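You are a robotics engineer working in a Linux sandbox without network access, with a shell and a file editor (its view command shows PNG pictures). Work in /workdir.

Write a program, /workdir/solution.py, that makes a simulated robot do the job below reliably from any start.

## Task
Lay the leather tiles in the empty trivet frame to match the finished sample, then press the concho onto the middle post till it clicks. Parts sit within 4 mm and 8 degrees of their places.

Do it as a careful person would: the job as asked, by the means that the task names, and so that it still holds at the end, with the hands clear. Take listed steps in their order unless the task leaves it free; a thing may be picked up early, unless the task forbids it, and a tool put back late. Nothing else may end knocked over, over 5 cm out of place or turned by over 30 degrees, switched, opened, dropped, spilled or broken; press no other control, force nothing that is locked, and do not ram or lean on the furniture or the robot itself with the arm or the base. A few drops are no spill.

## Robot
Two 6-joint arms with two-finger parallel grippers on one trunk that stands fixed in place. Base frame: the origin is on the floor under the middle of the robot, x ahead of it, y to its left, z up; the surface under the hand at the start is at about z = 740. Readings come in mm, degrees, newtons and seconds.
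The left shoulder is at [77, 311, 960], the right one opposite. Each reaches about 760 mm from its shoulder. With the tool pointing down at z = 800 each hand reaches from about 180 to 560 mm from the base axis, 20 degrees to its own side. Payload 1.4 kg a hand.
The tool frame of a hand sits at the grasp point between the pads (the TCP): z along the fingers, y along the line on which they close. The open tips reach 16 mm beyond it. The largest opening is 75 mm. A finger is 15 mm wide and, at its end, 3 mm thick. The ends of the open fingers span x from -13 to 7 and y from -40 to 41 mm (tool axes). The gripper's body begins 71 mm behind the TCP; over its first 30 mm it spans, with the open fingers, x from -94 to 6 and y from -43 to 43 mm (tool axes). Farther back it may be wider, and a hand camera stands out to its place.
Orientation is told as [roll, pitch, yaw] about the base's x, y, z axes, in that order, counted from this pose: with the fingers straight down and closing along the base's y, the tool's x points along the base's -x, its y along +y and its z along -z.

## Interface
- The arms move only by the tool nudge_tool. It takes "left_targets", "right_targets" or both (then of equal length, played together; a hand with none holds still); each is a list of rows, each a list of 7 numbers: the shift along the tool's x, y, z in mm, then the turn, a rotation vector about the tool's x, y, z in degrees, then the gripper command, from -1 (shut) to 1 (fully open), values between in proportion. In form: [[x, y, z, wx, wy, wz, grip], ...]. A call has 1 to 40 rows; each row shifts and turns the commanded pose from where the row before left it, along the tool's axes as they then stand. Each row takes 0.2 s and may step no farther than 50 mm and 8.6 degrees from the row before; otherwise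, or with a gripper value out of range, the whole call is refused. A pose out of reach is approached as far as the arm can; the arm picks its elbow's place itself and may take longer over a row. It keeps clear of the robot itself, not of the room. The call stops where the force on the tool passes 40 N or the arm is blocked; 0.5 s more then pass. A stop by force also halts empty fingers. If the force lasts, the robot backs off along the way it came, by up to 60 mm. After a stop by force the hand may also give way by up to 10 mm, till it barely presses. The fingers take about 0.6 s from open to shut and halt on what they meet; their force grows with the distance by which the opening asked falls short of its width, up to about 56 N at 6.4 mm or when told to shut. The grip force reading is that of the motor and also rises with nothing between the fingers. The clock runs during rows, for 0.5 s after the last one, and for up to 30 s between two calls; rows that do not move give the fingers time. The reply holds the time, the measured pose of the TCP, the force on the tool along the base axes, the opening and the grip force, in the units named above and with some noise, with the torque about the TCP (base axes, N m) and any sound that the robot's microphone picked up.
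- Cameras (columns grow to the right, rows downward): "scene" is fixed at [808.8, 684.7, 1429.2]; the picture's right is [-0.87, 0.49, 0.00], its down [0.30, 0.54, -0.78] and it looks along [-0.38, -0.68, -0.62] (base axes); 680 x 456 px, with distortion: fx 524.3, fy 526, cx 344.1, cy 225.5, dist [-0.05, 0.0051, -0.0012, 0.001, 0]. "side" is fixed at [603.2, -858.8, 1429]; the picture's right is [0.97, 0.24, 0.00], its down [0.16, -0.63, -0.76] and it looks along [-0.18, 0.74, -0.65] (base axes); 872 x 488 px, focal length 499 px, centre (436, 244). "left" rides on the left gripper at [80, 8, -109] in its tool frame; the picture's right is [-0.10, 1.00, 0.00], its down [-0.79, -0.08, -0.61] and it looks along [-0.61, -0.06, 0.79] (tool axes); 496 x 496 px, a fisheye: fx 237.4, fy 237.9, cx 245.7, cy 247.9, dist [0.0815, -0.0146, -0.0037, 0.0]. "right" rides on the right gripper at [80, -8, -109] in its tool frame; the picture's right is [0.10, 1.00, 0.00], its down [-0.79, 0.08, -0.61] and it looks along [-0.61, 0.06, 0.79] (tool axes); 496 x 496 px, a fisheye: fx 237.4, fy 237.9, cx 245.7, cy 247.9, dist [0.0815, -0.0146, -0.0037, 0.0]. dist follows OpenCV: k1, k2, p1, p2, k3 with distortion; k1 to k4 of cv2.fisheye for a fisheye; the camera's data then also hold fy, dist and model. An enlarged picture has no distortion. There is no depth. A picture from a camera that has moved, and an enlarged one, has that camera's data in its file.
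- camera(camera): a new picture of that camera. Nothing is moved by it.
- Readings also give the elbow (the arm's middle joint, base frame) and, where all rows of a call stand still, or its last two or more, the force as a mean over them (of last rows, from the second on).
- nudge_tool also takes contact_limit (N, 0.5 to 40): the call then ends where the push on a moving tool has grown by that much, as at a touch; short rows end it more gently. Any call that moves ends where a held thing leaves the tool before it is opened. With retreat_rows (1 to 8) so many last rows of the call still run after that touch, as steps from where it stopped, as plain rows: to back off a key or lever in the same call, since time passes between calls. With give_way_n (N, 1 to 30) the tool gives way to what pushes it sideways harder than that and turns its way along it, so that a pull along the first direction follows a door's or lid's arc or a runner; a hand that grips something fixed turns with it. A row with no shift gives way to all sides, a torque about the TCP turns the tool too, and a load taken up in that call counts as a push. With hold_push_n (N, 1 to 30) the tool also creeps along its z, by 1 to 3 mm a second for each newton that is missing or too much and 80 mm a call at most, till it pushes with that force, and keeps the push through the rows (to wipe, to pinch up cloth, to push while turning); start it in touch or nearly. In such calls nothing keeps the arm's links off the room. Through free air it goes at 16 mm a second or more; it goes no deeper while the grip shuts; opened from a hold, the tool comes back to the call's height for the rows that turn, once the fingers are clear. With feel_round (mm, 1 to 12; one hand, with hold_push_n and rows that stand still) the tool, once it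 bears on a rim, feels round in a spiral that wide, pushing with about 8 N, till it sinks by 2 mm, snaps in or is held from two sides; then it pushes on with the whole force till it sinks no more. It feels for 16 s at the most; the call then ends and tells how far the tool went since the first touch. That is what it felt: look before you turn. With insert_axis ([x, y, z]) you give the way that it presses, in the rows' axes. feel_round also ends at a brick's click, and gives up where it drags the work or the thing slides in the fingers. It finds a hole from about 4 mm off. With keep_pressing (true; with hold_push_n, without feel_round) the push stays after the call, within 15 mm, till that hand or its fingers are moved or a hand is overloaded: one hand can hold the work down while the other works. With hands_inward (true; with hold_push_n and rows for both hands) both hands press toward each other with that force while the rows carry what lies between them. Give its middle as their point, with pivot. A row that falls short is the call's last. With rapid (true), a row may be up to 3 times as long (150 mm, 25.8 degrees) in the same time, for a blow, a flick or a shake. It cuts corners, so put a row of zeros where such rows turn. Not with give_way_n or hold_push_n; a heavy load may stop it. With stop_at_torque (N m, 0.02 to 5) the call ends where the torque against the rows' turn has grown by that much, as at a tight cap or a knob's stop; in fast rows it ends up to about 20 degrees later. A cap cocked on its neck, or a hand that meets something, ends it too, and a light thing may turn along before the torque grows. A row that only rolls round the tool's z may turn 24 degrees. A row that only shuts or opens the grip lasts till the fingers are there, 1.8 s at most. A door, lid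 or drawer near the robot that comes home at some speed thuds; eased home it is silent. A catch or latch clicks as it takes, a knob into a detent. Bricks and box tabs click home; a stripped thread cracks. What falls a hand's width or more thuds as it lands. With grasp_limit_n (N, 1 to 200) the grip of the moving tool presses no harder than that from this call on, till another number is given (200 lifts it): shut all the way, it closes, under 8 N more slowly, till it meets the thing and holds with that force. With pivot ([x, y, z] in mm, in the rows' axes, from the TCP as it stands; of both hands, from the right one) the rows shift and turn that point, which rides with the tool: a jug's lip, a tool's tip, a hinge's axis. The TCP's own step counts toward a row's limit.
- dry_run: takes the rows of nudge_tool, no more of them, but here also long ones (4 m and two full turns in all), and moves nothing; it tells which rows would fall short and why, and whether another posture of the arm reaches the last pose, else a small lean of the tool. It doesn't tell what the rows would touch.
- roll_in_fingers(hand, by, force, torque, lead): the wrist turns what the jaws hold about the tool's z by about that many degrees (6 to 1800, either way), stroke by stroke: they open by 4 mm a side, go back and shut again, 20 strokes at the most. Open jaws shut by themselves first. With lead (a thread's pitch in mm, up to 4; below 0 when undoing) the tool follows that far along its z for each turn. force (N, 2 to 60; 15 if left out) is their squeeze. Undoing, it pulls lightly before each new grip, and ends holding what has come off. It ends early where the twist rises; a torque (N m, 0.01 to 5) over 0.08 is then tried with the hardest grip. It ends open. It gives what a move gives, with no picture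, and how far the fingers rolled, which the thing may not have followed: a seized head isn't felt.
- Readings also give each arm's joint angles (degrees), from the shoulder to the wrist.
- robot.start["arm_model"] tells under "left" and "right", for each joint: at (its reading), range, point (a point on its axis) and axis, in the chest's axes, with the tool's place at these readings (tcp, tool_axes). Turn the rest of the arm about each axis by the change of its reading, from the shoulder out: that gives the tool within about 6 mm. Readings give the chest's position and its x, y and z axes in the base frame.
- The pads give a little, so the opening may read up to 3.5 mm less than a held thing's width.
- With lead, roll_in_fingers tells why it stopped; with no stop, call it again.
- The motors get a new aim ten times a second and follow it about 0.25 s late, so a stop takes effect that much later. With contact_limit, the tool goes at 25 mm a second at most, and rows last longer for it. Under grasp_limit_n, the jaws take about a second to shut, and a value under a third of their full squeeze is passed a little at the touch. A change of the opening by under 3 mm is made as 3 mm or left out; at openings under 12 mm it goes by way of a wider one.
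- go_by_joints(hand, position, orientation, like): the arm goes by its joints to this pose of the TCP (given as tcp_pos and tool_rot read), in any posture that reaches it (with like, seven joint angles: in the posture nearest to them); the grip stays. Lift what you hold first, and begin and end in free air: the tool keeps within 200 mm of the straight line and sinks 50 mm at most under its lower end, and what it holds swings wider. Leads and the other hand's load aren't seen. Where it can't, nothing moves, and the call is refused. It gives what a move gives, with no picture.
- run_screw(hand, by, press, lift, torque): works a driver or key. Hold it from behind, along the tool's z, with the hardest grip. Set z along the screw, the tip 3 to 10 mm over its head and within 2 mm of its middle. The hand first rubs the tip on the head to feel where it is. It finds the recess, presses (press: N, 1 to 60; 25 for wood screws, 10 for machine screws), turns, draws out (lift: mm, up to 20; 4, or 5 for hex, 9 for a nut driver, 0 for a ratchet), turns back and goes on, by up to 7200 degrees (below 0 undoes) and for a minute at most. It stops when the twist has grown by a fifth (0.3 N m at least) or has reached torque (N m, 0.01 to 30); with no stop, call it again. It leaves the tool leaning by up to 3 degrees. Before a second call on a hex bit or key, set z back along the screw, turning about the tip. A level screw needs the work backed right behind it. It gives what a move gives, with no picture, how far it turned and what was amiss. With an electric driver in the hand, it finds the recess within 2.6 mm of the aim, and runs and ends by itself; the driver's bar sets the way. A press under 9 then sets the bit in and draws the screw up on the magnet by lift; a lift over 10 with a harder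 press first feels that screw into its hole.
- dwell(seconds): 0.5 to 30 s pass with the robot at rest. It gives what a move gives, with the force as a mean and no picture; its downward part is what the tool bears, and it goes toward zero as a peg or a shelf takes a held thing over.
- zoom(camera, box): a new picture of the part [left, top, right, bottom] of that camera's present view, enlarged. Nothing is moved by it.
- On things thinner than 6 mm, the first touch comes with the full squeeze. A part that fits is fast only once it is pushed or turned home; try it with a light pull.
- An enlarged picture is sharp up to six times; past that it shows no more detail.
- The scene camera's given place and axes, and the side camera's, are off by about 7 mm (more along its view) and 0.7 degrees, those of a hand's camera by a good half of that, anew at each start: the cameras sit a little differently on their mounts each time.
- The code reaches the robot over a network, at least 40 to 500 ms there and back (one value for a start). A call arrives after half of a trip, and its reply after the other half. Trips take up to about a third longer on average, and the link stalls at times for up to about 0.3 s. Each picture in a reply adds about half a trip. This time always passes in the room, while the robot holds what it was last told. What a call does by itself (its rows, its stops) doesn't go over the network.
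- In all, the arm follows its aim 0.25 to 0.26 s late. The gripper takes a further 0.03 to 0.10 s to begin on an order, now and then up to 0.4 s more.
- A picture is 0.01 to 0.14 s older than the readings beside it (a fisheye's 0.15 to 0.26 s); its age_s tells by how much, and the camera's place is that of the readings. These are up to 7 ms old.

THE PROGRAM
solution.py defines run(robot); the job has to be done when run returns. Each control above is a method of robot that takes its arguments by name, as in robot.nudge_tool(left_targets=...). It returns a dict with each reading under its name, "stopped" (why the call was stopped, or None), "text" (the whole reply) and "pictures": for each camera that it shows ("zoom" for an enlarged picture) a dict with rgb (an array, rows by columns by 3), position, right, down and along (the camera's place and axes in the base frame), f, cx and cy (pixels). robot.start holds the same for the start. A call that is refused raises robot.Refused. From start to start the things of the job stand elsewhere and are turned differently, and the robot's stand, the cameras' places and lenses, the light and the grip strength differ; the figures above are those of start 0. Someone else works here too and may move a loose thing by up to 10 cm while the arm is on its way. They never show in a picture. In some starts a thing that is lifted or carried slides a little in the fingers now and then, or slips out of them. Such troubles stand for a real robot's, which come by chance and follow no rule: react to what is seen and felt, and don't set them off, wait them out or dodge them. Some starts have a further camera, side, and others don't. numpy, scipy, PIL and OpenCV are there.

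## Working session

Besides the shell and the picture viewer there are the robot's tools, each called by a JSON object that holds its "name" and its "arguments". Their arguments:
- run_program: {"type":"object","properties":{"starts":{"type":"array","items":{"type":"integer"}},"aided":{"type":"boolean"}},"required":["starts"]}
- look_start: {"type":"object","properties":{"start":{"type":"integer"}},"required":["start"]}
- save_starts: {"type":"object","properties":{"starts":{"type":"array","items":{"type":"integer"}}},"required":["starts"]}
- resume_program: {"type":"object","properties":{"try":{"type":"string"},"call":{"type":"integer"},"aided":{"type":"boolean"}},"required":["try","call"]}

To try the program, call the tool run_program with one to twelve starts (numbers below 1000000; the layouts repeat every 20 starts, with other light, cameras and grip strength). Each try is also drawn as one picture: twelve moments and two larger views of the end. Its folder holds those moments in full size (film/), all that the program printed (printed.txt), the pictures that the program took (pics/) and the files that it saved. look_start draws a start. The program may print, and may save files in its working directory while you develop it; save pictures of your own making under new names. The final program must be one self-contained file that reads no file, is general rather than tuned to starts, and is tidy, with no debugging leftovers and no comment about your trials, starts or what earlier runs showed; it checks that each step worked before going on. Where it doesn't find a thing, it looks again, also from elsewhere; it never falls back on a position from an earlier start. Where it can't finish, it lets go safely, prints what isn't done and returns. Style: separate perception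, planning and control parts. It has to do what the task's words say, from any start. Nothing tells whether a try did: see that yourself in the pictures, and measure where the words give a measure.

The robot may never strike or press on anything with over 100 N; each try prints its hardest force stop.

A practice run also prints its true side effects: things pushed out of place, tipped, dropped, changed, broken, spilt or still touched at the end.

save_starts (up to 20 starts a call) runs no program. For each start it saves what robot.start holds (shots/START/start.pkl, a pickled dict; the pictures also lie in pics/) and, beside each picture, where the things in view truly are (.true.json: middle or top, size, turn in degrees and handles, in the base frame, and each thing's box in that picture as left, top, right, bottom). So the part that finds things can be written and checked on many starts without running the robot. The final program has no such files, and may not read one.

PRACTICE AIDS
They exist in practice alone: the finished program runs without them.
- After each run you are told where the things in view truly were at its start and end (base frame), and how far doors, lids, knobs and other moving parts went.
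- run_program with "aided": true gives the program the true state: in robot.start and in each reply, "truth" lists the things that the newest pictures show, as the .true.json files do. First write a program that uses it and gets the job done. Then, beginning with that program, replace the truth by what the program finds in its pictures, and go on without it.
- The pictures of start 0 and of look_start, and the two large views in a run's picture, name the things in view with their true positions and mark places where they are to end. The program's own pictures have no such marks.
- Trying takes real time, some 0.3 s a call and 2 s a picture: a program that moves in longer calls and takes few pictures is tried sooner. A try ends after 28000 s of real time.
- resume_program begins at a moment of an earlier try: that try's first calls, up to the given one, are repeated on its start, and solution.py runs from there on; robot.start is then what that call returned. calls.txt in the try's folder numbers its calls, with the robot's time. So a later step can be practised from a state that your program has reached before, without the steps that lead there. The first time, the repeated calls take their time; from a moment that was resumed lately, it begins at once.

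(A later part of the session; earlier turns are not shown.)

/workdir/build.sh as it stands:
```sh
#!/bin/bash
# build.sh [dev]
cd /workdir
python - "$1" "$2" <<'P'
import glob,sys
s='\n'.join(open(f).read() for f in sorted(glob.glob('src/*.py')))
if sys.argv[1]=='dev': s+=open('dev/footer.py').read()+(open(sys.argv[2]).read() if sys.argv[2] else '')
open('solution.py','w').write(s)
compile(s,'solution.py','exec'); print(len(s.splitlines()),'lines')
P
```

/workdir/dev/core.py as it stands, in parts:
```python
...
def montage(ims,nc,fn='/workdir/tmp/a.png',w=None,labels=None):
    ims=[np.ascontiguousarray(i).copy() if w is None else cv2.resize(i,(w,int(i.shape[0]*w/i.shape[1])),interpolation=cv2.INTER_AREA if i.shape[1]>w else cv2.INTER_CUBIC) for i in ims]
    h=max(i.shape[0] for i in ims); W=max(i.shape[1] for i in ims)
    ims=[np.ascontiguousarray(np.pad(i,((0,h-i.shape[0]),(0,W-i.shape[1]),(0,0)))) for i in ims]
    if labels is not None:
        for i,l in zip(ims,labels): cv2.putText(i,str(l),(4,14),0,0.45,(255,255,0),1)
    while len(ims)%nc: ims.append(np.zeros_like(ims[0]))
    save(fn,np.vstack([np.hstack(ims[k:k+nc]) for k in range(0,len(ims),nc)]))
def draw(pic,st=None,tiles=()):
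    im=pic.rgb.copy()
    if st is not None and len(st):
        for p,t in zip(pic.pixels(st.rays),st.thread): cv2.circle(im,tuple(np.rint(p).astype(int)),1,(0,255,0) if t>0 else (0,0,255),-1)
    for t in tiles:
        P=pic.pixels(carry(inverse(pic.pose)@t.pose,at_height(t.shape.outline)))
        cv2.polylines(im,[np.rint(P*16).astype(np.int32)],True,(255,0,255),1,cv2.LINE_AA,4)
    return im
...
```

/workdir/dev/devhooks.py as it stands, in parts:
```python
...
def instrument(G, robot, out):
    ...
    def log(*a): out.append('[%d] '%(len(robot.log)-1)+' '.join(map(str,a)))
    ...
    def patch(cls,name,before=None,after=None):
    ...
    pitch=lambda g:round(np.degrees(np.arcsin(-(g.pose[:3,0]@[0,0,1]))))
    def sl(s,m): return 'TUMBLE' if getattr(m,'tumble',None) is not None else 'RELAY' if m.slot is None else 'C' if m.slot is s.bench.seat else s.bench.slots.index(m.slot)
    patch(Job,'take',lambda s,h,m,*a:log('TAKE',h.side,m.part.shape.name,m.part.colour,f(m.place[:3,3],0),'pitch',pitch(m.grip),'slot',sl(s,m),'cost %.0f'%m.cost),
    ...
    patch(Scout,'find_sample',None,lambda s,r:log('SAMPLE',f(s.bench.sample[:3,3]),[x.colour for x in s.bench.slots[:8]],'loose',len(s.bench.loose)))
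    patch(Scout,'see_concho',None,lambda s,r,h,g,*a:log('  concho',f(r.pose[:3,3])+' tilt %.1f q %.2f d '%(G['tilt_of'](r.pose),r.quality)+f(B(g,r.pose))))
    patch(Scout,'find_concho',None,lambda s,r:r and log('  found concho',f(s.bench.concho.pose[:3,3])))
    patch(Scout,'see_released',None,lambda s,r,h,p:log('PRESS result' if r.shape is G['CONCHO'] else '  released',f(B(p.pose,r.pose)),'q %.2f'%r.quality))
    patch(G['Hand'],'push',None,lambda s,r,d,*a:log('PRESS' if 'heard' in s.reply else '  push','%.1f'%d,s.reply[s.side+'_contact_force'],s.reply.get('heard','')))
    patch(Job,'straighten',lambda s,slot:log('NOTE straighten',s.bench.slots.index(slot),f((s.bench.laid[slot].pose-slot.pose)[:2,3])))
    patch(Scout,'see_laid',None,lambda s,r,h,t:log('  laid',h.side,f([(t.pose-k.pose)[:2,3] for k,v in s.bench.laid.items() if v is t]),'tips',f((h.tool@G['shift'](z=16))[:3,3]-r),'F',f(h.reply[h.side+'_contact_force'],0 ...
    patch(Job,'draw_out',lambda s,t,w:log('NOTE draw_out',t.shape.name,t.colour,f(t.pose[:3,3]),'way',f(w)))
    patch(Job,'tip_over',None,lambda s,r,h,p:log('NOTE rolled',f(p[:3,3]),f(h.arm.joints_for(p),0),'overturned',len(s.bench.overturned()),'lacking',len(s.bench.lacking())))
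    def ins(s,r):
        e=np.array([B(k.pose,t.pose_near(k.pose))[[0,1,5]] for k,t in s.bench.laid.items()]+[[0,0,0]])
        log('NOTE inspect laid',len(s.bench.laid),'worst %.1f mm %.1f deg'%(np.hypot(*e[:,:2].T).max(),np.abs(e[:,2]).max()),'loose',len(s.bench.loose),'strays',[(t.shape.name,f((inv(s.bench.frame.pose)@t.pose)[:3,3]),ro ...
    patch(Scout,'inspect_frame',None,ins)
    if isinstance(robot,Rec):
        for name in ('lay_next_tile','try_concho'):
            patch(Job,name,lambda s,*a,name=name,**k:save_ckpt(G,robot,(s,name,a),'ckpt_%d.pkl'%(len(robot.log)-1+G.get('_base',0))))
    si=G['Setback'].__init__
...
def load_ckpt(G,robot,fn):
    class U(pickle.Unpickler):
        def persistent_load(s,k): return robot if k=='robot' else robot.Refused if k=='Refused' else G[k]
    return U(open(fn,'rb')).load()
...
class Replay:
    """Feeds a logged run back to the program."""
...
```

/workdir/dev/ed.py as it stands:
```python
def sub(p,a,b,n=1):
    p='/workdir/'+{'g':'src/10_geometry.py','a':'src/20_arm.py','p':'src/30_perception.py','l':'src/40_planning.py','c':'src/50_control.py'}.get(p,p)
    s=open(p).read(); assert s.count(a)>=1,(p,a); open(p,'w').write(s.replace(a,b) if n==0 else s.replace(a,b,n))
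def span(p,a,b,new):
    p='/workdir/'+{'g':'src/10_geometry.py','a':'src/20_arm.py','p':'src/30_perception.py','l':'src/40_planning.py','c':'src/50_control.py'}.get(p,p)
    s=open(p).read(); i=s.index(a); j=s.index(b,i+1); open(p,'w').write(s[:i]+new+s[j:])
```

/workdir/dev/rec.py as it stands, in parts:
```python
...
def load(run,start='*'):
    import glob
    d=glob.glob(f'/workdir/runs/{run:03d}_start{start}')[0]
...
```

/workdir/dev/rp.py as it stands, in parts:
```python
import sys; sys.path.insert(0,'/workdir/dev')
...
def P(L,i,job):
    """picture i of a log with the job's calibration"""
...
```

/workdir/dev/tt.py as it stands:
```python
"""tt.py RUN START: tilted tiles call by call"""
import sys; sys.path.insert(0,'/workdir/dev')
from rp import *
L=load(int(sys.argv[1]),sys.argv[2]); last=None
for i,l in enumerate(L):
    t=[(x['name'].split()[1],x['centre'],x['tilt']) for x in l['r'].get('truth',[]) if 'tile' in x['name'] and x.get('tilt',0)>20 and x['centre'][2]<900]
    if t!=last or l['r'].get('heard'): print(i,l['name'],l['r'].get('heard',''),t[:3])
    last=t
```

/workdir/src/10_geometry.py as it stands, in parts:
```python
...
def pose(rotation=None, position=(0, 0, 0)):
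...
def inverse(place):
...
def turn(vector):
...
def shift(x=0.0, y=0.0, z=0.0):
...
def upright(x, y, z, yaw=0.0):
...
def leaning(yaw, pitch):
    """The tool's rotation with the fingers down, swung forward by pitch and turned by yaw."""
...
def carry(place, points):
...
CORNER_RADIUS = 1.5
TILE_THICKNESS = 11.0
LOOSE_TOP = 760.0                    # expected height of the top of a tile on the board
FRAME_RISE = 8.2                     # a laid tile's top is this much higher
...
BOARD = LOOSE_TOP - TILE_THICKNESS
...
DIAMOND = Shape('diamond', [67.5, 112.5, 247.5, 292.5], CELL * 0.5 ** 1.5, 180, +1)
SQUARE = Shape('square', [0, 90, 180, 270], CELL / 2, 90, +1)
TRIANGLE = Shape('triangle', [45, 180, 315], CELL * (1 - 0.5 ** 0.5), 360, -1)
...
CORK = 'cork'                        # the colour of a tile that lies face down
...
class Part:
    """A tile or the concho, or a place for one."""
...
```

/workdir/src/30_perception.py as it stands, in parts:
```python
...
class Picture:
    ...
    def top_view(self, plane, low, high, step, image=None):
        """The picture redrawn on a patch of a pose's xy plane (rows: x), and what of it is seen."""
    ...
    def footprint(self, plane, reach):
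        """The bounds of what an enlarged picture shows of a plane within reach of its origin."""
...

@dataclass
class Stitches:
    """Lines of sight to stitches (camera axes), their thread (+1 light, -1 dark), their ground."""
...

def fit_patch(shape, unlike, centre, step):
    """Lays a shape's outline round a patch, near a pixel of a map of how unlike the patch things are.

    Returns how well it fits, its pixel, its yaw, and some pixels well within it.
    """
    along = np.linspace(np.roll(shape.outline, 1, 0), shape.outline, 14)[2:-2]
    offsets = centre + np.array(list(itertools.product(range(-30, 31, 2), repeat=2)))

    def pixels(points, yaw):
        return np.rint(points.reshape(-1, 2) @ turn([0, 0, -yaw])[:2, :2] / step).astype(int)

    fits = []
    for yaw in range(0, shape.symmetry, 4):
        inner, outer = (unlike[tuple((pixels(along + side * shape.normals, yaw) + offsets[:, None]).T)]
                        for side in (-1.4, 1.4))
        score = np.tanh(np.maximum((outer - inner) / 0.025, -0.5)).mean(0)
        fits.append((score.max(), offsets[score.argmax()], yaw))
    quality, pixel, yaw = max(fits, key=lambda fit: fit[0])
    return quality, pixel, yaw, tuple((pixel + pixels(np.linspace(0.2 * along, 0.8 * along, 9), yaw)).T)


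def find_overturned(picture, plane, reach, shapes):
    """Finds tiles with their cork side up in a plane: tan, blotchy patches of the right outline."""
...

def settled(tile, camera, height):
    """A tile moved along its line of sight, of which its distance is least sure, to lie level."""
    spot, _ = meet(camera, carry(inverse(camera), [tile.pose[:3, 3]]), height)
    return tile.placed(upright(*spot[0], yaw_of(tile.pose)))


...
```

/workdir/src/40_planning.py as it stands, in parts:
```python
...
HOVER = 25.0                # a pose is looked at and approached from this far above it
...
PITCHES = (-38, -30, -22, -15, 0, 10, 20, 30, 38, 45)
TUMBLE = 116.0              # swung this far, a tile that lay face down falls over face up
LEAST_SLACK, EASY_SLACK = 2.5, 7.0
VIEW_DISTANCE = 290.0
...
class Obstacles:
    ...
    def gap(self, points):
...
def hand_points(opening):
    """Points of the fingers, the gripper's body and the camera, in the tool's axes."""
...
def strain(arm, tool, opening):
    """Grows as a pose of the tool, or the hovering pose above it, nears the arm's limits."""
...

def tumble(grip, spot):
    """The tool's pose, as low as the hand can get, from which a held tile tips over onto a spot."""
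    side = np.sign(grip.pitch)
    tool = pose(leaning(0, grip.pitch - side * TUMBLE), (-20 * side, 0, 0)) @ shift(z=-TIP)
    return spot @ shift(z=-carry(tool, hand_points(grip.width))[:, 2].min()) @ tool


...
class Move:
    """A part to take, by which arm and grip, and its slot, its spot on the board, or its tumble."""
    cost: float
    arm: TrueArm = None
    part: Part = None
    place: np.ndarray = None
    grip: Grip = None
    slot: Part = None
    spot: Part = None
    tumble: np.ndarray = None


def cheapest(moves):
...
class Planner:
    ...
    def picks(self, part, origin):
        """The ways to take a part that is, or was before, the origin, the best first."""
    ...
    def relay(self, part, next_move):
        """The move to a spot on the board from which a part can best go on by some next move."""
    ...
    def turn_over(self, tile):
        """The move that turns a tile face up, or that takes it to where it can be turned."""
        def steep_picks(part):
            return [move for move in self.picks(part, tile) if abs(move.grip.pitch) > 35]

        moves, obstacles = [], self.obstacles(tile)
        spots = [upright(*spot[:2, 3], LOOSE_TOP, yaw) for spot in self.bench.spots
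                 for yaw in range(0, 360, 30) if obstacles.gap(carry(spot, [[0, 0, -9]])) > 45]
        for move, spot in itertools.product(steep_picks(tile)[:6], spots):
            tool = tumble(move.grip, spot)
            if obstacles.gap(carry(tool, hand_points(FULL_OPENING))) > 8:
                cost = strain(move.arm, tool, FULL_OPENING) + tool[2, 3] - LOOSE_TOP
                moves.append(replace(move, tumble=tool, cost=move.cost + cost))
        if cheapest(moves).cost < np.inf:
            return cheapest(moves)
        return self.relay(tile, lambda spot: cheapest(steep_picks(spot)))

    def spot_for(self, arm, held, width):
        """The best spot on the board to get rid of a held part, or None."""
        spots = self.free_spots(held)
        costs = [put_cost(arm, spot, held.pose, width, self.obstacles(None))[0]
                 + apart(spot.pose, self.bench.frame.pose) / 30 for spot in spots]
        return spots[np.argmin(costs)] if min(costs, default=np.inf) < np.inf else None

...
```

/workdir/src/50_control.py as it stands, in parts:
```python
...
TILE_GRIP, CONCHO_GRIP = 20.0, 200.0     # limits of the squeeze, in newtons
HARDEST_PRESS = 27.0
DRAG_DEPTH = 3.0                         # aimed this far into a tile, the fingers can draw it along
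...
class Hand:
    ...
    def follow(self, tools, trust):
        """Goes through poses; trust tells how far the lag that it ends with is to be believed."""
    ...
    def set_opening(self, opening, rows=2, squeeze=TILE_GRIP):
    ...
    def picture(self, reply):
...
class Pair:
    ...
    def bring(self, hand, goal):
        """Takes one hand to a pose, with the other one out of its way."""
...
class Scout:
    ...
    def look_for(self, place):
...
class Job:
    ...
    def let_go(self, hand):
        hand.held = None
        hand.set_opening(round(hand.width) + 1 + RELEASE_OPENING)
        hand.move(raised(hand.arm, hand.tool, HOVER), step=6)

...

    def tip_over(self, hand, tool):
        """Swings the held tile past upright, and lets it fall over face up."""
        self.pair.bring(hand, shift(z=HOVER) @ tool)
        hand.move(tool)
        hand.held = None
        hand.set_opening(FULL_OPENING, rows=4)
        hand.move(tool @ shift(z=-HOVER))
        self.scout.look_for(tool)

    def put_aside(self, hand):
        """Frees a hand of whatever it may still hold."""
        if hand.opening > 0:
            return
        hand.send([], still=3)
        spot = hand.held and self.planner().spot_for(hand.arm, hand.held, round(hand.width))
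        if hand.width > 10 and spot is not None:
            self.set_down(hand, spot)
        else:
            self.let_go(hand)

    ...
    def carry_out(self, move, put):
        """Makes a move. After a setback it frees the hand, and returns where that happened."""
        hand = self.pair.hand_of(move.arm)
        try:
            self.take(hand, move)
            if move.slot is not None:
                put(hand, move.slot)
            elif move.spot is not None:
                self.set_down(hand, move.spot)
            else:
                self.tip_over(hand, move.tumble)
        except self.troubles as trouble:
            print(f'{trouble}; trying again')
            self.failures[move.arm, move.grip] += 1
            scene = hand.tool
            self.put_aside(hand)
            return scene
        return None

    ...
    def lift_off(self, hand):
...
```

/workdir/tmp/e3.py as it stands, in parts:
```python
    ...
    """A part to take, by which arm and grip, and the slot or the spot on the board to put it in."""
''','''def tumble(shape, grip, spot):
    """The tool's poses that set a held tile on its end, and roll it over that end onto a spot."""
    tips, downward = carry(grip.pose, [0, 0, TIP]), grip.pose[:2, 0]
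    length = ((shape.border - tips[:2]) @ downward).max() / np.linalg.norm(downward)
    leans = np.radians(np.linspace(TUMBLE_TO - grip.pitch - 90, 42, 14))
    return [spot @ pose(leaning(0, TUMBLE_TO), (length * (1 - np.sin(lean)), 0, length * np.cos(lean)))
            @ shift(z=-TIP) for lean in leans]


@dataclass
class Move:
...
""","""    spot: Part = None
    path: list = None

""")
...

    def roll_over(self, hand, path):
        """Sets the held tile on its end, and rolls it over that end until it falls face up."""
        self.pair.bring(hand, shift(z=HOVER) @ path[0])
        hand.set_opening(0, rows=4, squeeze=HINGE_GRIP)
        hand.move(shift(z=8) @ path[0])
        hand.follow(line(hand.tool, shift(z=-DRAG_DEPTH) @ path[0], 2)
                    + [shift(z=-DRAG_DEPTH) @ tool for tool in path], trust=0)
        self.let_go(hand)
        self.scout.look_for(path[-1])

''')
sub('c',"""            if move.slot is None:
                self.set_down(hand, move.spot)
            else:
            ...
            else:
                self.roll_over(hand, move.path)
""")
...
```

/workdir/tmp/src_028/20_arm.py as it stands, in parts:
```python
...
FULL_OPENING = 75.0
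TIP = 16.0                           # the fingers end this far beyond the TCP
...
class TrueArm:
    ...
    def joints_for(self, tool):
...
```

```bash
cd /workdir && grep -E "TAKE|NOTE|SETB|pinch" runs/033_start137/trace.txt | cut -c1-130; python dev/tt.py 33 137 | grep -v "\[\]$" | cut -c1-150
```

```text
[3] TAKE right diamond cork 377 -89 760 pitch 38 slot TUMBLE cost 105
[10] SETBACK the fingers do not get to the diamond
[13] NOTE inspect laid 7 worst 2.3 mm 0.6 deg loose 9 strays []
[13] TAKE right diamond cork 378 -89 760 pitch 45 slot TUMBLE cost 104
[21] SETBACK the diamond has moved
[24] NOTE inspect laid 7 worst 2.2 mm 0.7 deg loose 8 strays []
[28] TAKE left diamond cork 378 -89 760 pitch 38 slot TUMBLE cost 105
[44] NOTE rolled 293.7 285.2 837.2 -43 49 138 35 20 44 overturned 0 lacking 1
[44] NOTE end 0 ['diamond']
[44] NOTE flip down square
[44] TAKE left square  541 226 761 pitch 45 slot TUMBLE cost 101
[59] NOTE rolled 397.5 221.0 825.8 -15 57 100 57 26 50 overturned 1 lacking 2
[59] TAKE left square cork 398 225 760 pitch 45 slot TUMBLE cost 103
[64] SETBACK the square has moved
[64] TAKE left square cork 383 226 760 pitch 38 slot TUMBLE cost 105
[67] SETBACK the square has moved
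[67] TAKE right square cork 399 225 760 pitch 38 slot TUMBLE cost 108
[71] SETBACK the square has moved
[75] TAKE left square cork 399 226 760 pitch 45 slot TUMBLE cost 109
[80] SETBACK the square has moved
[83] NOTE end 1 ['square', 'diamond']
[83] NOTE flip down triangle
[83] TAKE left triangle  444 377 760 pitch 45 slot TUMBLE cost 100
[97] NOTE rolled 293.9 284.8 825.8 -43 43 143 23 25 56 overturned 2 lacking 3
[97] TAKE left square cork 398 225 760 pitch 38 slot TUMBLE cost 111
[100] SETBACK the square has moved
[100] TAKE left triangle cork 304 268 760 pitch 45 slot TUMBLE cost 109
[105] SETBACK the triangle has moved
[108] TAKE left triangle cork 304 268 760 pitch 38 slot TUMBLE cost 115
[127] NOTE rolled 293.7 285.2 837.2 -43 48 138 35 20 43 overturned 1 lacking 2
[127] TAKE left diamond cork 279 289 760 pitch 45 slot TUMBLE cost 103
[134] SETBACK the diamond has moved
[137] NOTE end 1 ['square', 'diamond']
[137] NOTE flip down square
[137] TAKE right square  317 -355 760 pitch 45 slot TUMBLE cost 101
[155] NOTE rolled 239.2 -264.6 825.8 -36 52 127 59 39 23 overturned 2 lacking 2
[155] TAKE left diamond cork 280 289 760 pitch 38 slot TUMBLE cost 107
[162] SETBACK the diamond has moved
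[162] TAKE right square cork 240 -267 760 pitch 38 slot TUMBLE cost 112
[179] NOTE rolled 319.8 -353.9 837.2 -48 55 117 60 21 32 overturned 0 lacking 2
[179] NOTE end 0 ['square', 'diamond']
[179] NOTE flip down triangle
[179] TAKE left triangle  547 382 761 pitch 45 slot TUMBLE cost 100
[194] NOTE rolled 397.5 221.0 825.8 -15 57 100 57 26 50 overturned 1 lacking 3
[194] TAKE left triangle cork 353 238 760 pitch 38 slot TUMBLE cost 104
[208] NOTE rolled 397.5 221.5 837.2 -16 63 95 70 21 37 overturned 0 lacking 2
[208] NOTE end 0 ['square', 'diamond']
0 start  [('diamond', [390.0, -85.0, 754.0], 180)]
37 nudge_tool  [('diamond', [390.0, -84.0, 755.0], 180)]
39 nudge_tool  [('diamond', [309.0, 273.0, 858.0], 66)]
40 nudge_tool  [('diamond', [312.0, 275.0, 835.0], 66)]
41 nudge_tool  [('diamond', [280.0, 276.0, 764.0], 90)]
54 nudge_tool  [('diamond', [280.0, 276.0, 764.0], 90), ('square', [407.0, 205.0, 843.0], 116)]
55 nudge_tool  [('diamond', [280.0, 276.0, 764.0], 90), ('square', [409.0, 206.0, 822.0], 115)]
56 nudge_tool  [('diamond', [280.0, 276.0, 764.0], 90), ('square', [408.0, 228.0, 754.0], 180)]
92 nudge_tool  [('diamond', [280.0, 276.0, 764.0], 90), ('triangle', [312.0, 271.0, 846.0], 116), ('square', [408.0, 228.0, 754.0], 180)]
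93 nudge_tool  [('diamond', [280.0, 276.0, 764.0], 90), ('triangle', [313.0, 272.0, 823.0], 116), ('square', [408.0, 228.0, 754.0], 180)]
94 nudge_tool  [('diamond', [278.0, 282.0, 764.0], 90), ('triangle', [312.0, 270.0, 754.0], 180), ('square', [408.0, 228.0, 754.0], 180)]
102 nudge_tool  [('diamond', [278.0, 282.0, 765.0], 90), ('triangle', [312.0, 270.0, 754.0], 180), ('square', [408.0, 228.0, 754.0], 180)]
104 nudge_tool  [('diamond', [285.0, 272.0, 765.0], 97), ('triangle', [312.0, 270.0, 754.0], 180), ('square', [408.0, 228.0, 754.0], 180)]
106 nudge_tool  [('diamond', [283.0, 271.0, 764.0], 90), ('triangle', [312.0, 270.0, 754.0], 180), ('square', [408.0, 228.0, 754.0], 180)]
114 nudge_tool  [('diamond', [278.0, 278.0, 764.0], 90), ('triangle', [312.0, 270.0, 754.0], 180), ('square', [408.0, 228.0, 754.0], 180)]
116 nudge_tool  [('diamond', [277.0, 279.0, 764.0], 90), ('triangle', [312.0, 270.0, 754.0], 180), ('square', [408.0, 228.0, 754.0], 180)]
120 nudge_tool  [('diamond', [281.0, 290.0, 765.0], 127), ('triangle', [312.0, 268.0, 755.0], 180), ('square', [408.0, 228.0, 754.0], 180)]
121 nudge_tool  [('diamond', [290.0, 292.0, 754.0], 180), ('square', [408.0, 228.0, 754.0], 180)]
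122 nudge_tool  [('diamond', [290.0, 292.0, 754.0], 180), ('triangle', [307.0, 274.0, 853.0], 66), ('square', [408.0, 228.0, 754.0], 180)]
123 nudge_tool  [('diamond', [290.0, 292.0, 754.0], 180), ('triangle', [312.0, 272.0, 832.0], 65), ('square', [408.0, 228.0, 754.0], 180)]
124 nudge_tool  [('diamond', [289.0, 292.0, 754.0], 180), ('triangle', [310.0, 331.0, 759.0], 28), ('square', [408.0, 228.0, 754.0], 180)]
149 nudge_tool  [('diamond', [289.0, 292.0, 754.0], 180), ('triangle', [310.0, 331.0, 759.0], 28), ('square', [408.0, 228.0, 754.0], 180)]
151 nudge_tool  [('diamond', [289.0, 292.0, 754.0], 180), ('triangle', [310.0, 331.0, 759.0], 28), ('square', [408.0, 228.0, 754.0], 180)]
152 nudge_tool  [('diamond', [289.0, 292.0, 754.0], 180), ('triangle', [310.0, 331.0, 759.0], 28), ('square', [408.0, 228.0, 754.0], 180)]
172 nudge_tool  [('diamond', [289.0, 292.0, 754.0], 180), ('triangle', [310.0, 331.0, 759.0], 28), ('square', [408.0, 228.0, 754.0], 180)]
173 nudge_tool  [('diamond', [289.0, 292.0, 754.0], 180), ('triangle', [310.0, 331.0, 759.0], 28), ('square', [408.0, 228.0, 754.0], 180)]
174 nudge_tool  [('diamond', [289.0, 292.0, 754.0], 180), ('triangle', [310.0, 331.0, 759.0], 28), ('square', [408.0, 228.0, 754.0], 180)]
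175 nudge_tool  [('diamond', [289.0, 292.0, 754.0], 180), ('triangle', [310.0, 331.0, 759.0], 28), ('square', [408.0, 228.0, 754.0], 180)]
176 nudge_tool  [('diamond', [289.0, 292.0, 754.0], 180), ('triangle', [310.0, 331.0, 759.0], 28), ('square', [408.0, 228.0, 754.0], 180)]
189 nudge_tool  [('diamond', [289.0, 292.0, 754.0], 180), ('triangle', [310.0, 331.0, 759.0], 28), ('triangle', [409.0, 204.0, 846.0], 116)]
190 nudge_tool  [('diamond', [289.0, 292.0, 754.0], 180), ('triangle', [310.0, 331.0, 759.0], 28), ('triangle', [408.0, 204.0, 823.0], 116)]
191 nudge_tool  [('diamond', [289.0, 292.0, 754.0], 180), ('triangle', [310.0, 331.0, 759.0], 28), ('triangle', [361.0, 240.0, 754.0], 180)]
202 nudge_tool  [('diamond', [289.0, 292.0, 754.0], 180), ('triangle', [310.0, 331.0, 759.0], 28), ('triangle', [360.0, 240.0, 755.0], 180)]
203 nudge_tool  [('diamond', [289.0, 292.0, 754.0], 180), ('triangle', [310.0, 331.0, 759.0], 28), ('triangle', [408.0, 205.0, 859.0], 64)]
204 nudge_tool  [('diamond', [289.0, 292.0, 754.0], 180), ('triangle', [310.0, 331.0, 759.0], 28), ('triangle', [409.0, 207.0, 845.0], 64)]
205 nudge_tool  [('diamond', [289.0, 292.0, 754.0], 180), ('triangle', [310.0, 331.0, 759.0], 28), ('triangle', [443.0, 229.0, 760.0], 26)]
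206 nudge_tool  [('diamond', [289.0, 292.0, 754.0], 180), ('triangle', [310.0, 331.0, 759.0], 28), ('triangle', [443.0, 228.0, 760.0], 25)]
207 nudge_tool  [('diamond', [289.0, 292.0, 754.0], 180), ('triangle', [310.0, 331.0, 759.0], 28), ('triangle', [444.0, 228.0, 760.0], 26)]
```

```bash
cd /workdir && python - <<'E'
import sys; sys.path.insert(0,'dev')
from ed import *
sub('l',"TUMBLE = 116.0              # swung this far, a tile that lay face down falls over face up\n",
"TUMBLE_FROM, TUMBLE_TO = -38, 50     # the pitches between which a tile is stood on its end\n")
span('l',"def tumble(grip","@dataclass\nclass Move",'''def tumble(shape, grip, spot):
    """The tool's poses that set a held tile on its end, and roll it over that end onto a spot."""
    tips, downward = carry(grip.pose, [0, 0, TIP]), grip.pose[:2, 0]
    length = ((shape.border - tips[:2]) @ downward).max() / np.linalg.norm(downward)
    return [spot @ pose(leaning(0, TUMBLE_TO - lean / 5), carry(pose(turn([0, -lean, 0]), (length, 0, 0)),
                                                               [0, 0, length])) @ shift(z=-TIP)
            for lean in range(0, 56, 4)]


''')
sub('l',"    tumble: np.ndarray = None\n","    path: list = None\n")
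span('l',"        def steep_picks(part):","    def spot_for",'''        def steep_picks(part):
            return [move for move in self.picks(part, tile) if move.grip.pitch == TUMBLE_FROM]

        moves, obstacles = [], self.obstacles(tile)
        spots = [upright(*spot[:2, 3], BOARD, yaw) for spot in self.bench.spots
                 for yaw in range(0, 360, 30) if obstacles.gap(carry(spot, [[0, 0, -9]])) > 45]
        for move, spot in itertools.product(steep_picks(tile)[:3], spots):
            path = tumble(tile.shape, move.grip, spot)
            ends = path[0], path[-1]
            if min(obstacles.gap(carry(tool, hand_points(FULL_OPENING))) for tool in ends) > 5:
                cost = max(strain(move.arm, tool, FULL_OPENING) for tool in ends)
                moves.append(replace(move, path=path, cost=move.cost + cost))
        if cheapest(moves).cost < np.inf:
            return cheapest(moves)
        return self.relay(tile, lambda spot: cheapest(steep_picks(spot)))

''')
span('c',"    def tip_over","    def put_aside",'''    def roll_over(self, hand, path):
        """Sets the held tile on its end, and rolls it over that end until it falls face up."""
        self.pair.bring(hand, shift(z=HOVER) @ path[0])
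        hand.set_opening(0, rows=4, squeeze=HINGE_GRIP)
        hand.move(shift(z=8) @ path[0])
        hand.move(shift(z=-DRAG_DEPTH) @ path[0], step=2, trust=0)
        for k in (0, 4, 9):
            hand.follow([shift(z=-DRAG_DEPTH) @ tool for tool in path[k:k + 5]], trust=0)
        hand.set_opening(FULL_OPENING, rows=4)
        self.lift_off(hand)
        self.scout.look_for(path[-1])

''')
sub('c',"self.tip_over(hand, move.tumble)","self.roll_over(hand, move.path)")
sub('c',"HARDEST_PRESS = 27.0","HINGE_GRIP = 2.0                         # held so lightly, a tile can swivel in the fingers\nHARDEST_PRESS = 27.0")
sub('c',"""        hand.set_opening(FULL_OPENING, rows=4)
        self.lift_off(hand)
""","""        hand.held = None
        hand.set_opening(FULL_OPENING, rows=4)
""")
sub('dev/devhooks.py',"getattr(m,'tumble',None) is not None","getattr(m,'path',None)")
sub('dev/devhooks.py',"""patch(Job,'tip_over',None,lambda s,r,h,p:log('NOTE rolled',f(p[:3,3]),f(h.arm.joints_for(p),0)""","""patch(Job,'roll_over',None,lambda s,r,h,p:log('NOTE rolled',f(p[-1][:3,3])""")
E
cat > dev/tt.py <<'E'
"""tt.py RUN START: tilted tiles call by call"""
import sys; sys.path.insert(0,'/workdir/dev')
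from rp import *
L=load(int(sys.argv[1]),sys.argv[2]); last=[]
for i,l in enumerate(L):
    r=l['r']; T=[(x['name'].split()[1],x['centre'],x['tilt']) for x in r.get('truth',[]) if 'tile' in x['name'] and x.get('tilt',0)>12 and x['centre'][2]<900]
    t=[x for x in T if x not in last]; last+=t
    side=next((k[:-8] for k in l.get('kw',{}) if k.endswith('_targets')),None)
    if t or r.get('heard'): print(i,r.get('heard',''),*['%s %s %d'%(a[:3],np.int32(b),c) for a,b,c in t[:3]],side and 'F%s w%.0f g%.1f z%.0f'%(np.rint(r[side+'_contact_force']),r[side+'_gripper_width'],r[side+'_finger_force'],r[side+'_tcp_pos'][2]))
E
./build.sh dev tmp/x4.py
```

```text
2180 lines
```

{"name": "resume_program", "arguments": {"try": "029_start137", "call": 409, "aided": true}}

```text
start 137: the program ran to its end; ended at 1319 s after 201 calls; force stops 0; side effects: none; picture: runs/034_start137/film.png
truly, at the start (base frame, mm): leather diamond tile middle [312.0, 284.0, 754.0], turned -20.0 degrees; leather diamond tile middle [526.0, -280.0, 754.0], turned 179.0 degrees; leather diamond tile middle [385.0, -255.0, 754.0], turned -84.0 degrees; leather diamond tile middle [347.0, 418.0, 754.0], turned -125.0 degrees; leather diamond tile middle [229.0, 347.0, 754.0], turned 94.0 degrees; leather diamond tile middle [470.0, -140.0, 754.0], turned -83.0 degrees; leather diamond tile middle [409.0, 229.0, 754.0], turned 140.0 degrees; leather diamond tile middle [254.0, -266.0, 754.0], turned -173.0 degrees; leather triangle tile middle [453.0, 381.0, 754.0], turned -122.0 degrees; leather triangle tile middle [556.0, 388.0, 754.0], turned -97.0 degrees; leather triangle tile middle [406.0, -143.0, 754.0], turned -147.0 degrees; leather triangle tile middle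 [419.0, -344.0, 754.0], turned 52.0 degrees; leather square tile middle [547.0, 229.0, 754.0], turned 8.0 degrees; leather square tile middle [215.0, 230.0, 754.0], turned -46.0 degrees; leather square tile middle [215.0, -140.0, 754.0], turned -45.0 degrees; leather square tile middle [331.0, -351.0, 754.0], turned -114.0 degrees
truly, at the end (base frame, mm): leather diamond tile middle [359.0, 83.0, 762.0], turned -67.0 degrees; leather diamond tile middle [359.0, 7.0, 762.0], turned -112.0 degrees; leather diamond tile middle [390.0, 8.0, 762.0], turned -68.0 degrees; leather diamond tile middle [391.0, 83.0, 762.0], turned -113.0 degrees; leather diamond tile middle [335.0, 31.0, 762.0], turned -158.0 degrees; leather diamond tile middle [341.0, 432.0, 754.0], turned 24.0 degrees; leather diamond tile middle [414.0, 59.0, 762.0], turned -157.0 degrees; leather diamond tile middle [336.0, 62.0, 762.0], turned 157.0 degrees; leather triangle tile middle [453.0, 381.0, 754.0], turned -122.0 degrees; leather triangle tile middle [556.0, 388.0, 754.0], turned -97.0 degrees; leather triangle tile middle [473.0, -143.0, 754.0], turned -46.0 degrees; leather triangle tile middle [387.0, -254.0, 754.0], turned -180.0 degrees; leather square tile middle [547.0, 229.0, 754.0], turned 8.0 degrees; leather square tile middle [347.0, 455.0, 762.0], turned 2.0 degrees; leather square tile middle [215.0, -140.0, 754.0], turned -45.0 degrees; leather square tile middle [573.0, -278.0, 754.0], turned 136.0 degrees
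calls 202 real 248 s
```

```bash
cd /workdir && grep -E "TAKE|NOTE|SETB|pinch" runs/034_start137/trace.txt | cut -c1-130; python dev/tt.py 34 137 | cut -c1-150
```

```text
[3] TAKE left diamond cork 378 -89 760 pitch -38 slot TUMBLE cost 29
[23] NOTE rolled 337.0 412.3 782.8 overturned 0 lacking 0
[23] NOTE end 0 []
[23] NOTE flip down diamond
[23] TAKE left diamond teal 338 433 760 pitch -38 slot TUMBLE cost 25
[42] NOTE rolled 337.0 412.3 782.8 overturned 0 lacking 1
[42] NOTE end 0 ['diamond']
[42] NOTE flip down square
[42] TAKE right square  317 -355 760 pitch -38 slot TUMBLE cost 25
[62] NOTE rolled 507.5 -284.1 774.8 overturned 0 lacking 1
[62] NOTE end 0 ['diamond']
[62] NOTE flip down triangle
[62] TAKE right triangle  391 -148 761 pitch -38 slot TUMBLE cost 25
[82] NOTE rolled 456.0 -148.4 778.7 overturned 1 lacking 2
[82] TAKE right triangle cork 464 -147 760 pitch 0 slot RELAY cost 27
[85] SETBACK the triangle has moved
[88] TAKE right triangle cork 464 -148 760 pitch 10 slot RELAY cost 28
[93] SETBACK the triangle has moved
[96] TAKE right triangle cork 463 -147 760 pitch 20 slot RELAY cost 33
[99] SETBACK the triangle has moved
[102] TAKE right triangle cork 463 -148 760 pitch 0 slot RELAY cost 33
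[105] SETBACK the triangle has moved
[110] NOTE end 1 ['triangle', 'diamond']
[110] NOTE flip down square
[110] TAKE left square  205 228 760 pitch -38 slot TUMBLE cost 26
[129] NOTE rolled 336.2 426.1 774.8 overturned 1 lacking 3
[129] TAKE right triangle cork 463 -149 760 pitch 10 slot RELAY cost 34
[133] SETBACK the triangle has moved
[136] TAKE right triangle cork 465 -147 760 pitch 20 slot RELAY cost 39
[139] SETBACK the triangle has moved
[142] TAKE right triangle cork 465 -148 760 pitch 0 slot RELAY cost 39
[145] SETBACK the triangle has moved
[150] TAKE right triangle cork 464 -148 760 pitch 10 slot RELAY cost 40
[155] SETBACK the triangle has moved
[158] NOTE end 1 ['triangle', 'square', 'diamond']
[158] NOTE flip down triangle
[158] TAKE right triangle  408 -347 760 pitch 0 slot RELAY cost 26
[170]   pinch 4.9
[175] TAKE right triangle cork 463 -148 760 pitch 30 slot RELAY cost 41
[178] SETBACK the triangle has moved
[181] TAKE right triangle cork 463 -148 760 pitch 20 slot RELAY cost 45
[184] SETBACK the triangle has moved
[187] TAKE right triangle cork 464 -148 760 pitch 0 slot RELAY cost 45
[190] SETBACK the triangle has moved
[193] TAKE right triangle cork 464 -149 760 pitch 10 slot RELAY cost 46
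[198] SETBACK the triangle has moved
[201] NOTE end 1 ['triangle', 'square', 'diamond']
0  dia [390 -85 754] 180 None
12  dia [390 -85 755] 180 F[0. 0. 0.] w30 g16.2 z780
13  dia [395 370 816] 101 F[ 1. -1. -0.] w30 g16.3 z831
14  dia [345 453 809] 92 F[-0. -0. -0.] w30 g15.9 z825
15  dia [344 453 808] 92 F[ 1.  0. -0.] w30 g5.7 z824
16  dia [347 453 792] 92 F[-0. -0.  0.] w30 g6.3 z808
17  dia [345 453 781] 92 F[ 0. -0.  0.] w30 g5.6 z797
18  dia [346 449 781] 87 F[-0.  2. -0.] w30 g4.3 z797
19  dia [346 443 778] 76 F[-0.  1.  1.] w30 g5.2 z794
20  dia [347 434 772] 51 F[ 1.  1. -0.] w31 g4.2 z787
32  dia [334 444 825] 84 F[-0.  0. -0.] w30 g16.0 z841
33  dia [348 453 807] 88 F[-0. -1.  1.] w30 g16.1 z824
34  dia [347 454 806] 88 F[-0.  1. -1.] w30 g6.2 z823
35  dia [347 454 792] 88 F[0. 0. 0.] w30 g6.6 z810
36  dia [347 455 780] 88 F[0. 1. 0.] w30 g6.3 z797
37  dia [346 450 781] 90 F[ 1. -0.  0.] w30 g4.9 z798
38  dia [347 443 778] 104 F[ 0.  1. -0.] w31 g5.3 z794
39  dia [348 434 771] 130 F[-0. -0. -0.] w30 g4.7 z786
40  dia [345 434 754] 180 F[-0.  0. -1.] w75 g0.0 z784
52  squ [ 549 -279  789] 84 F[-1. -1.  0.] w43 g16.1 z811
54  squ [ 549 -279  788] 84 F[-1. -1.  1.] w44 g6.1 z810
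55  squ [ 550 -279  772] 84 F[ 0. -0.  0.] w44 g6.1 z794
56  squ [ 555 -278  771] 72 F[-1.  1.  3.] w44 g4.4 z792
57  squ [ 554 -278  771] 73 F[1. 0. 3.] w44 g5.1 z792
58  squ [ 552 -278  771] 74 F[ 1. -1.  4.] w44 g4.6 z792
59  squ [ 552 -278  771] 72 F[ 0. -1.  6.] w44 g4.7 z791
73  tri [ 484 -115  803] 88 F[ 0. -0.  1.] w28 g16.2 z819
74  tri [ 484 -115  802] 88 F[-0.  0. -0.] w29 g5.8 z818
75  tri [ 487 -114  784] 88 F[ 0. -1.  1.] w29 g6.4 z799
76  tri [ 486 -115  776] 88 F[-1. -0.  1.] w29 g5.8 z791
77  tri [ 484 -118  776] 87 F[-0.  0.  1.] w29 g5.4 z792
78  tri [ 479 -124  776] 102 F[-0. -0.  2.] w29 g6.4 z789
79  tri [ 474 -128  773] 114 F[-1.  0.  3.] w30 g5.6 z783
80  tri [ 473 -143  754] 180 F[-1. -0. -0.] w75 g0.1 z780
120  squ [346 456 794] 87 F[-0.  0. -1.] w43 g16.7 z812
121  squ [344 456 793] 87 F[ 0. -0. -0.] w44 g6.3 z811
122  dia [345 436 760] 152 squ [345 459 779] 88 F[-0.  1.  2.] w44 g6.4 z796
123  dia [339 444 761] 121 squ [345 464 770] 90 F[1. 2. 0.] w44 g5.8 z787
124  dia [338 443 762] 124 squ [345 461 770] 94 F[0. 2. 1.] w44 g4.9 z788
125  dia [338 441 761] 136 squ [345 458 767] 102 F[0. 2. 1.] w44 g5.3 z784
126  dia [339 431 756] 172 squ [346 452 763] 99 F[-0.  2.  5.] w44 g5.2 z780
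127  dia [341 432 754] 180 squ [347 455 762] 90 F[-1. -0. -0.] w75 g0.0 z782
```

```bash
cd /workdir && cat > tmp/k12.py <<'E'
import sys; sys.path.insert(0,'/workdir/dev')
from rp import *
C={r:load(r,137) for r in (33,34)}; job=devhooks.load_ckpt(core.__dict__,devhooks.Replay(C[34]),'runs/029_start137/ckpt_409.pkl')[0]
o=core.fit_patch
def fp(shape,unlike,c,step):
    r=o(shape,unlike,c,step); fr=sys._getframe(1).f_locals
    print('   ',c,'%.2f'%r[0],r[1],'%.3f %.2f'%(np.percentile(fr['blotches'][r[3]],75),np.ptp(np.percentile(fr['green'][r[3]],[3,97]))))
    return r
core.fit_patch=fp
ims=[]
for r,i,xy,sh in ((34,42,(337,430),DIAMOND),(34,85,(464,-147),TRIANGLE),(34,93,(464,-147),TRIANGLE),(34,99,(464,-147),TRIANGLE),(33,64,(398,225),SQUARE),(33,67,(398,225),SQUARE)):
    print(r,i); p=P(C[r],i,job); ims.append(draw(p,tiles=find_overturned(p,shift(*xy,760),45,{sh})))
montage(ims,3,w=450)
E
python tmp/k12.py
```

```text
34 42
    [150 148] 1.00 [152 156] 0.041 0.15
    [126 216] 0.52 [128 196] 0.012 0.26
    [199 155] 0.54 [191 145] 0.012 0.22
34 85
    [148 126] 0.66 [144 144] 0.034 0.33
    [145 155] 0.94 [147 151] 0.024 0.24
    [178 189] 0.70 [172 187] 0.014 0.42
    [104 206] 0.50 [114 220] 0.011 0.08
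    [101 120] 0.49 [ 89 108] 0.008 0.11
34 93
    [166 171] 0.70 [172 157] 0.046 0.41
    [104 210] 0.55 [114 236] 0.008 0.16
    [196 185] 0.64 [204 177] 0.007 0.31
    [174 207] 0.72 [170 207] 0.007 0.39
    [101 111] 0.48 [ 97 111] 0.009 0.22
34 99
    [163 168] 0.61 [175 188] 0.012 0.37
    [103 218] 0.67 [103 248] 0.004 0.21
    [171 213] 0.68 [167 205] 0.010 0.35
    [102 135] 0.59 [ 88 145] 0.005 0.28
33 64
    [143 152] 0.99 [133 156] 0.039 0.29
    [117 155] 0.98 [133 157] 0.039 0.30
33 67
    [160 165] 0.96 [156 157] 0.033 0.55
    [130 152] 0.96 [158 156] 0.032 0.53
    [199 142] 0.40 [201 128] 0.014 0.31
```

View /workdir/tmp/a.png

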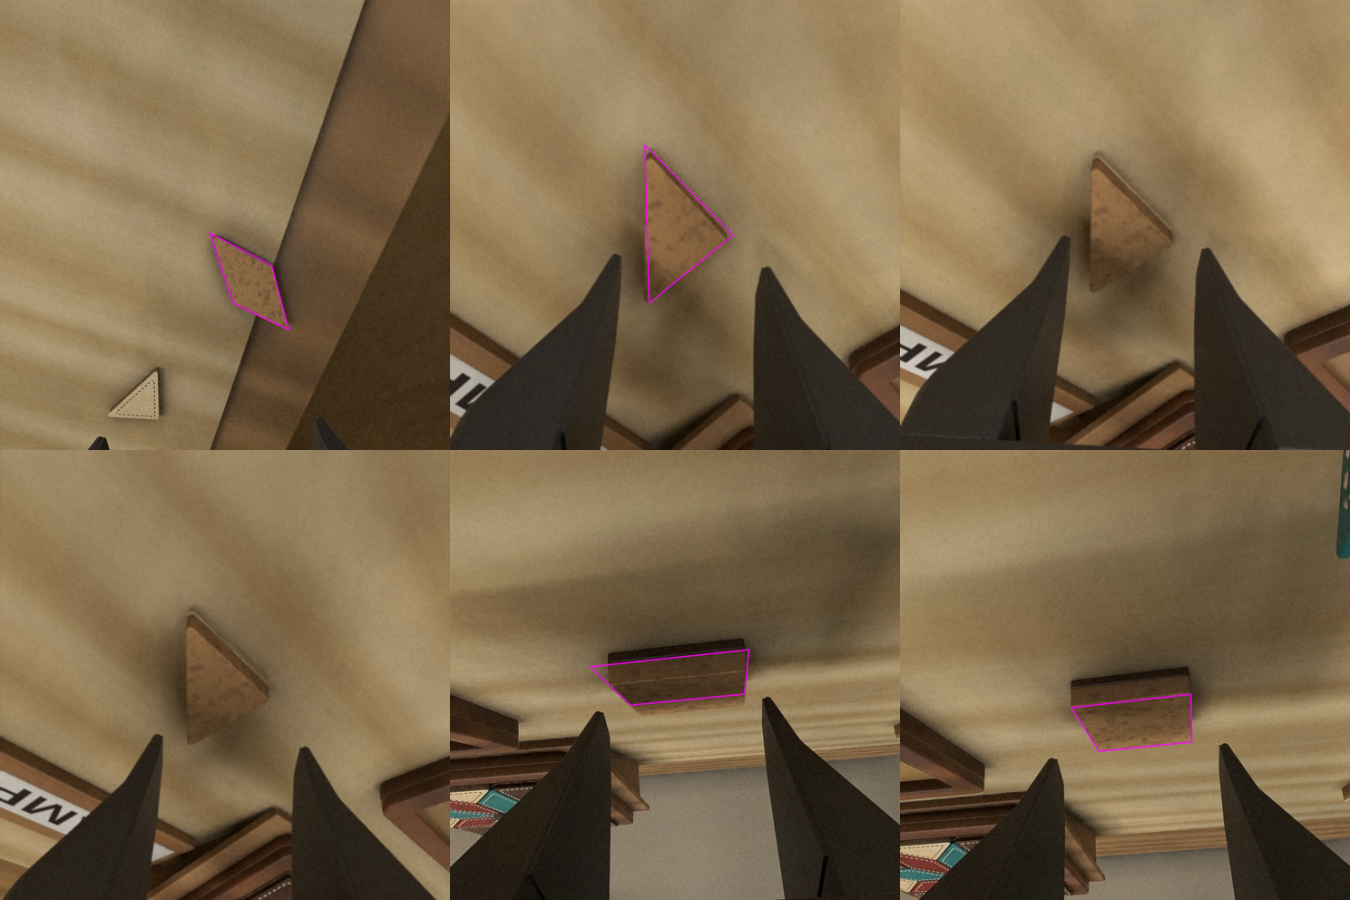

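```bash
cd /workdir && python - <<'E'
import sys; sys.path.insert(0,'dev')
from ed import *
span('p',"def fit_patch","def settled",'''def fit_patch(shape, unlike, centre, flank, step):
    """Lays a shape's outline round a patch, near a pixel of a map of how unlike it things are.

    The sides that face the camera show too, and widen the patch by the flank. Returns how well
    the outline fits, its pixel, its yaw, and some pixels well within it.
    """
    offsets = centre + np.array(list(itertools.product(range(-30, 31, 2), repeat=2)))
    fits = []
    for yaw in range(0, shape.symmetry, 4):
        rotation = turn([0, 0, -yaw])[:2, :2]
        outline, normals = shape.outline @ rotation, shape.normals @ rotation
        along = np.linspace(np.roll(outline, 1, 0), outline, 14)[2:-2]
        edge = along + flank * (normals @ flank > 0)[:, None]
        inner, outer, within = (np.rint(points.reshape(-1, 2) / step).astype(int) for points in (
            edge - 1.4 * normals, edge + 1.4 * normals, np.linspace(0.2 * along, 0.8 * along, 9)))
        rise = np.subtract(*(unlike[tuple((ring + offsets[:, None]).T)] for ring in (outer, inner)))
        score = np.tanh(np.maximum(rise / 0.025, -0.5)).mean(0)
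        pixel = offsets[score.argmax()]
        fits.append((score.max(), pixel, yaw, tuple((pixel + within).T)))
    return max(fits, key=lambda fit: fit[0])


def find_overturned(picture, plane, reach, shapes):
    """Finds a tile with its cork side up in a plane: a tan, blotchy patch of the right outline."""
    step, window, margin = 0.7, np.ones((15, 15)), 130
    low, high = picture.footprint(plane, reach)
    if not shapes or low.max() > -10 or high.min() < 10:
        return []
    low = low - margin * step
    view, seen = picture.top_view(plane, low, high + margin * step, step)
    view = cv2.GaussianBlur(np.log(view.astype(np.float32) + 8), (0, 0), 1.0)
    hues = view - 0.85 * view.mean(2, keepdims=True)
    red, green, blue = cv2.split(view)
    tan = seen & (abs(red - green - 0.27) < 0.13) & (green - blue > 0.25) & (green > 3.8)
    plain = cv2.erode(tan.astype(np.uint8), window) * (
        cv2.morphologyEx(green, cv2.MORPH_GRADIENT, window) < 0.32)
    blotches = cv2.morphologyEx(green, cv2.MORPH_BLACKHAT, np.ones((7, 7)))
    blotchy = cv2.GaussianBlur(np.minimum(blotches, 0.03) * plain, (0, 0), 5)
    peaks = (blotchy >= cv2.dilate(blotchy, np.ones((41, 41)))) & (blotchy > 0.006)
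    peaks = np.argwhere(peaks[margin:-margin, margin:-margin]) + margin
    seeds = [np.rint(-low / step).astype(int), *peaks[np.argsort(-blotchy[tuple(peaks.T)])[:7]]]
    camera, tiles = (inverse(plane) @ picture.pose)[:3, 3], []
    for seed, shape in itertools.product(seeds, shapes):
        cork = hues[seed[0] - 5:seed[0] + 6, seed[1] - 5:seed[1] + 6].mean((0, 1))
        unlike = np.where(seen, np.linalg.norm(hues - cork, axis=2), 0)
        flank = np.clip(CORK_THICKNESS * (camera[:2] - low - step * seed) / camera[2], -15, 15)
        quality, pixel, yaw, within = fit_patch(shape, unlike, seed, flank, step)
        if (quality > 0.85 and np.percentile(blotches[within], 75) > 0.016
                and np.ptp(np.percentile(green[within], [3, 97])) < 0.6):
            tiles.append(Part(shape, plane @ upright(*low + step * pixel, 0, yaw), CORK, quality))
    return sorted(tiles, key=lambda tile: -tile.quality)[:1]


''')
sub('g',"TILE_THICKNESS = 11.0\n","TILE_THICKNESS, CORK_THICKNESS = 11.0, 7.0\n")
E
cat > tmp/k12.py <<'E'
import sys; sys.path.insert(0,'/workdir/dev')
from rp import *
C={r:load(r,137) for r in (31,32,33,34)}; job=devhooks.load_ckpt(core.__dict__,devhooks.Replay(C[34]),'runs/029_start137/ckpt_409.pkl')[0]
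o=core.fit_patch; V=len(sys.argv)>1
def fp(shape,unlike,c,fl,step):
    r=o(shape,unlike,c,fl,step); fr=sys._getframe(1).f_locals
    if r[0]>0.7 and V: print('   ',c,'%.2f'%r[0],r[1],'%.3f %.2f'%(np.percentile(fr['blotches'][r[3]],75),np.ptp(np.percentile(fr['green'][r[3]],[3,97]))))
    return r
core.fit_patch=fp
ims=[]
for r,i,xy,sh,R in ((34,42,(337,412),DIAMOND,160),*[(34,i,(464,-147),TRIANGLE,45) for i in (85,93,99,105,133,139,178)],*[(33,i,(398,225),SQUARE,45) for i in (64,67,71)],(32,8,(380,-88),DIAMOND,45),(32,27,(380,-88),DIAMOND,45),(31,10,(380,-88),DIAMOND,45),(33,105,(304,268),TRIANGLE,45),(33,134,(280,289),DIAMOND,45)):
    if V: print(r,i)
    p=P(C[r],i,job); T=find_overturned(p,shift(*xy,760),R,{sh}); ims.append(draw(p,tiles=T)); print([round(float(t.quality),2) for t in T],end=' ')
montage(ims,4,w=340)
E
python tmp/k12.py
```

```text
[] [0.97] [] [0.97] [0.99] [0.95] [0.97] [0.99] [] [1.0] [1.0] [0.99] [1.0] [1.0] [] [0.98] 
```

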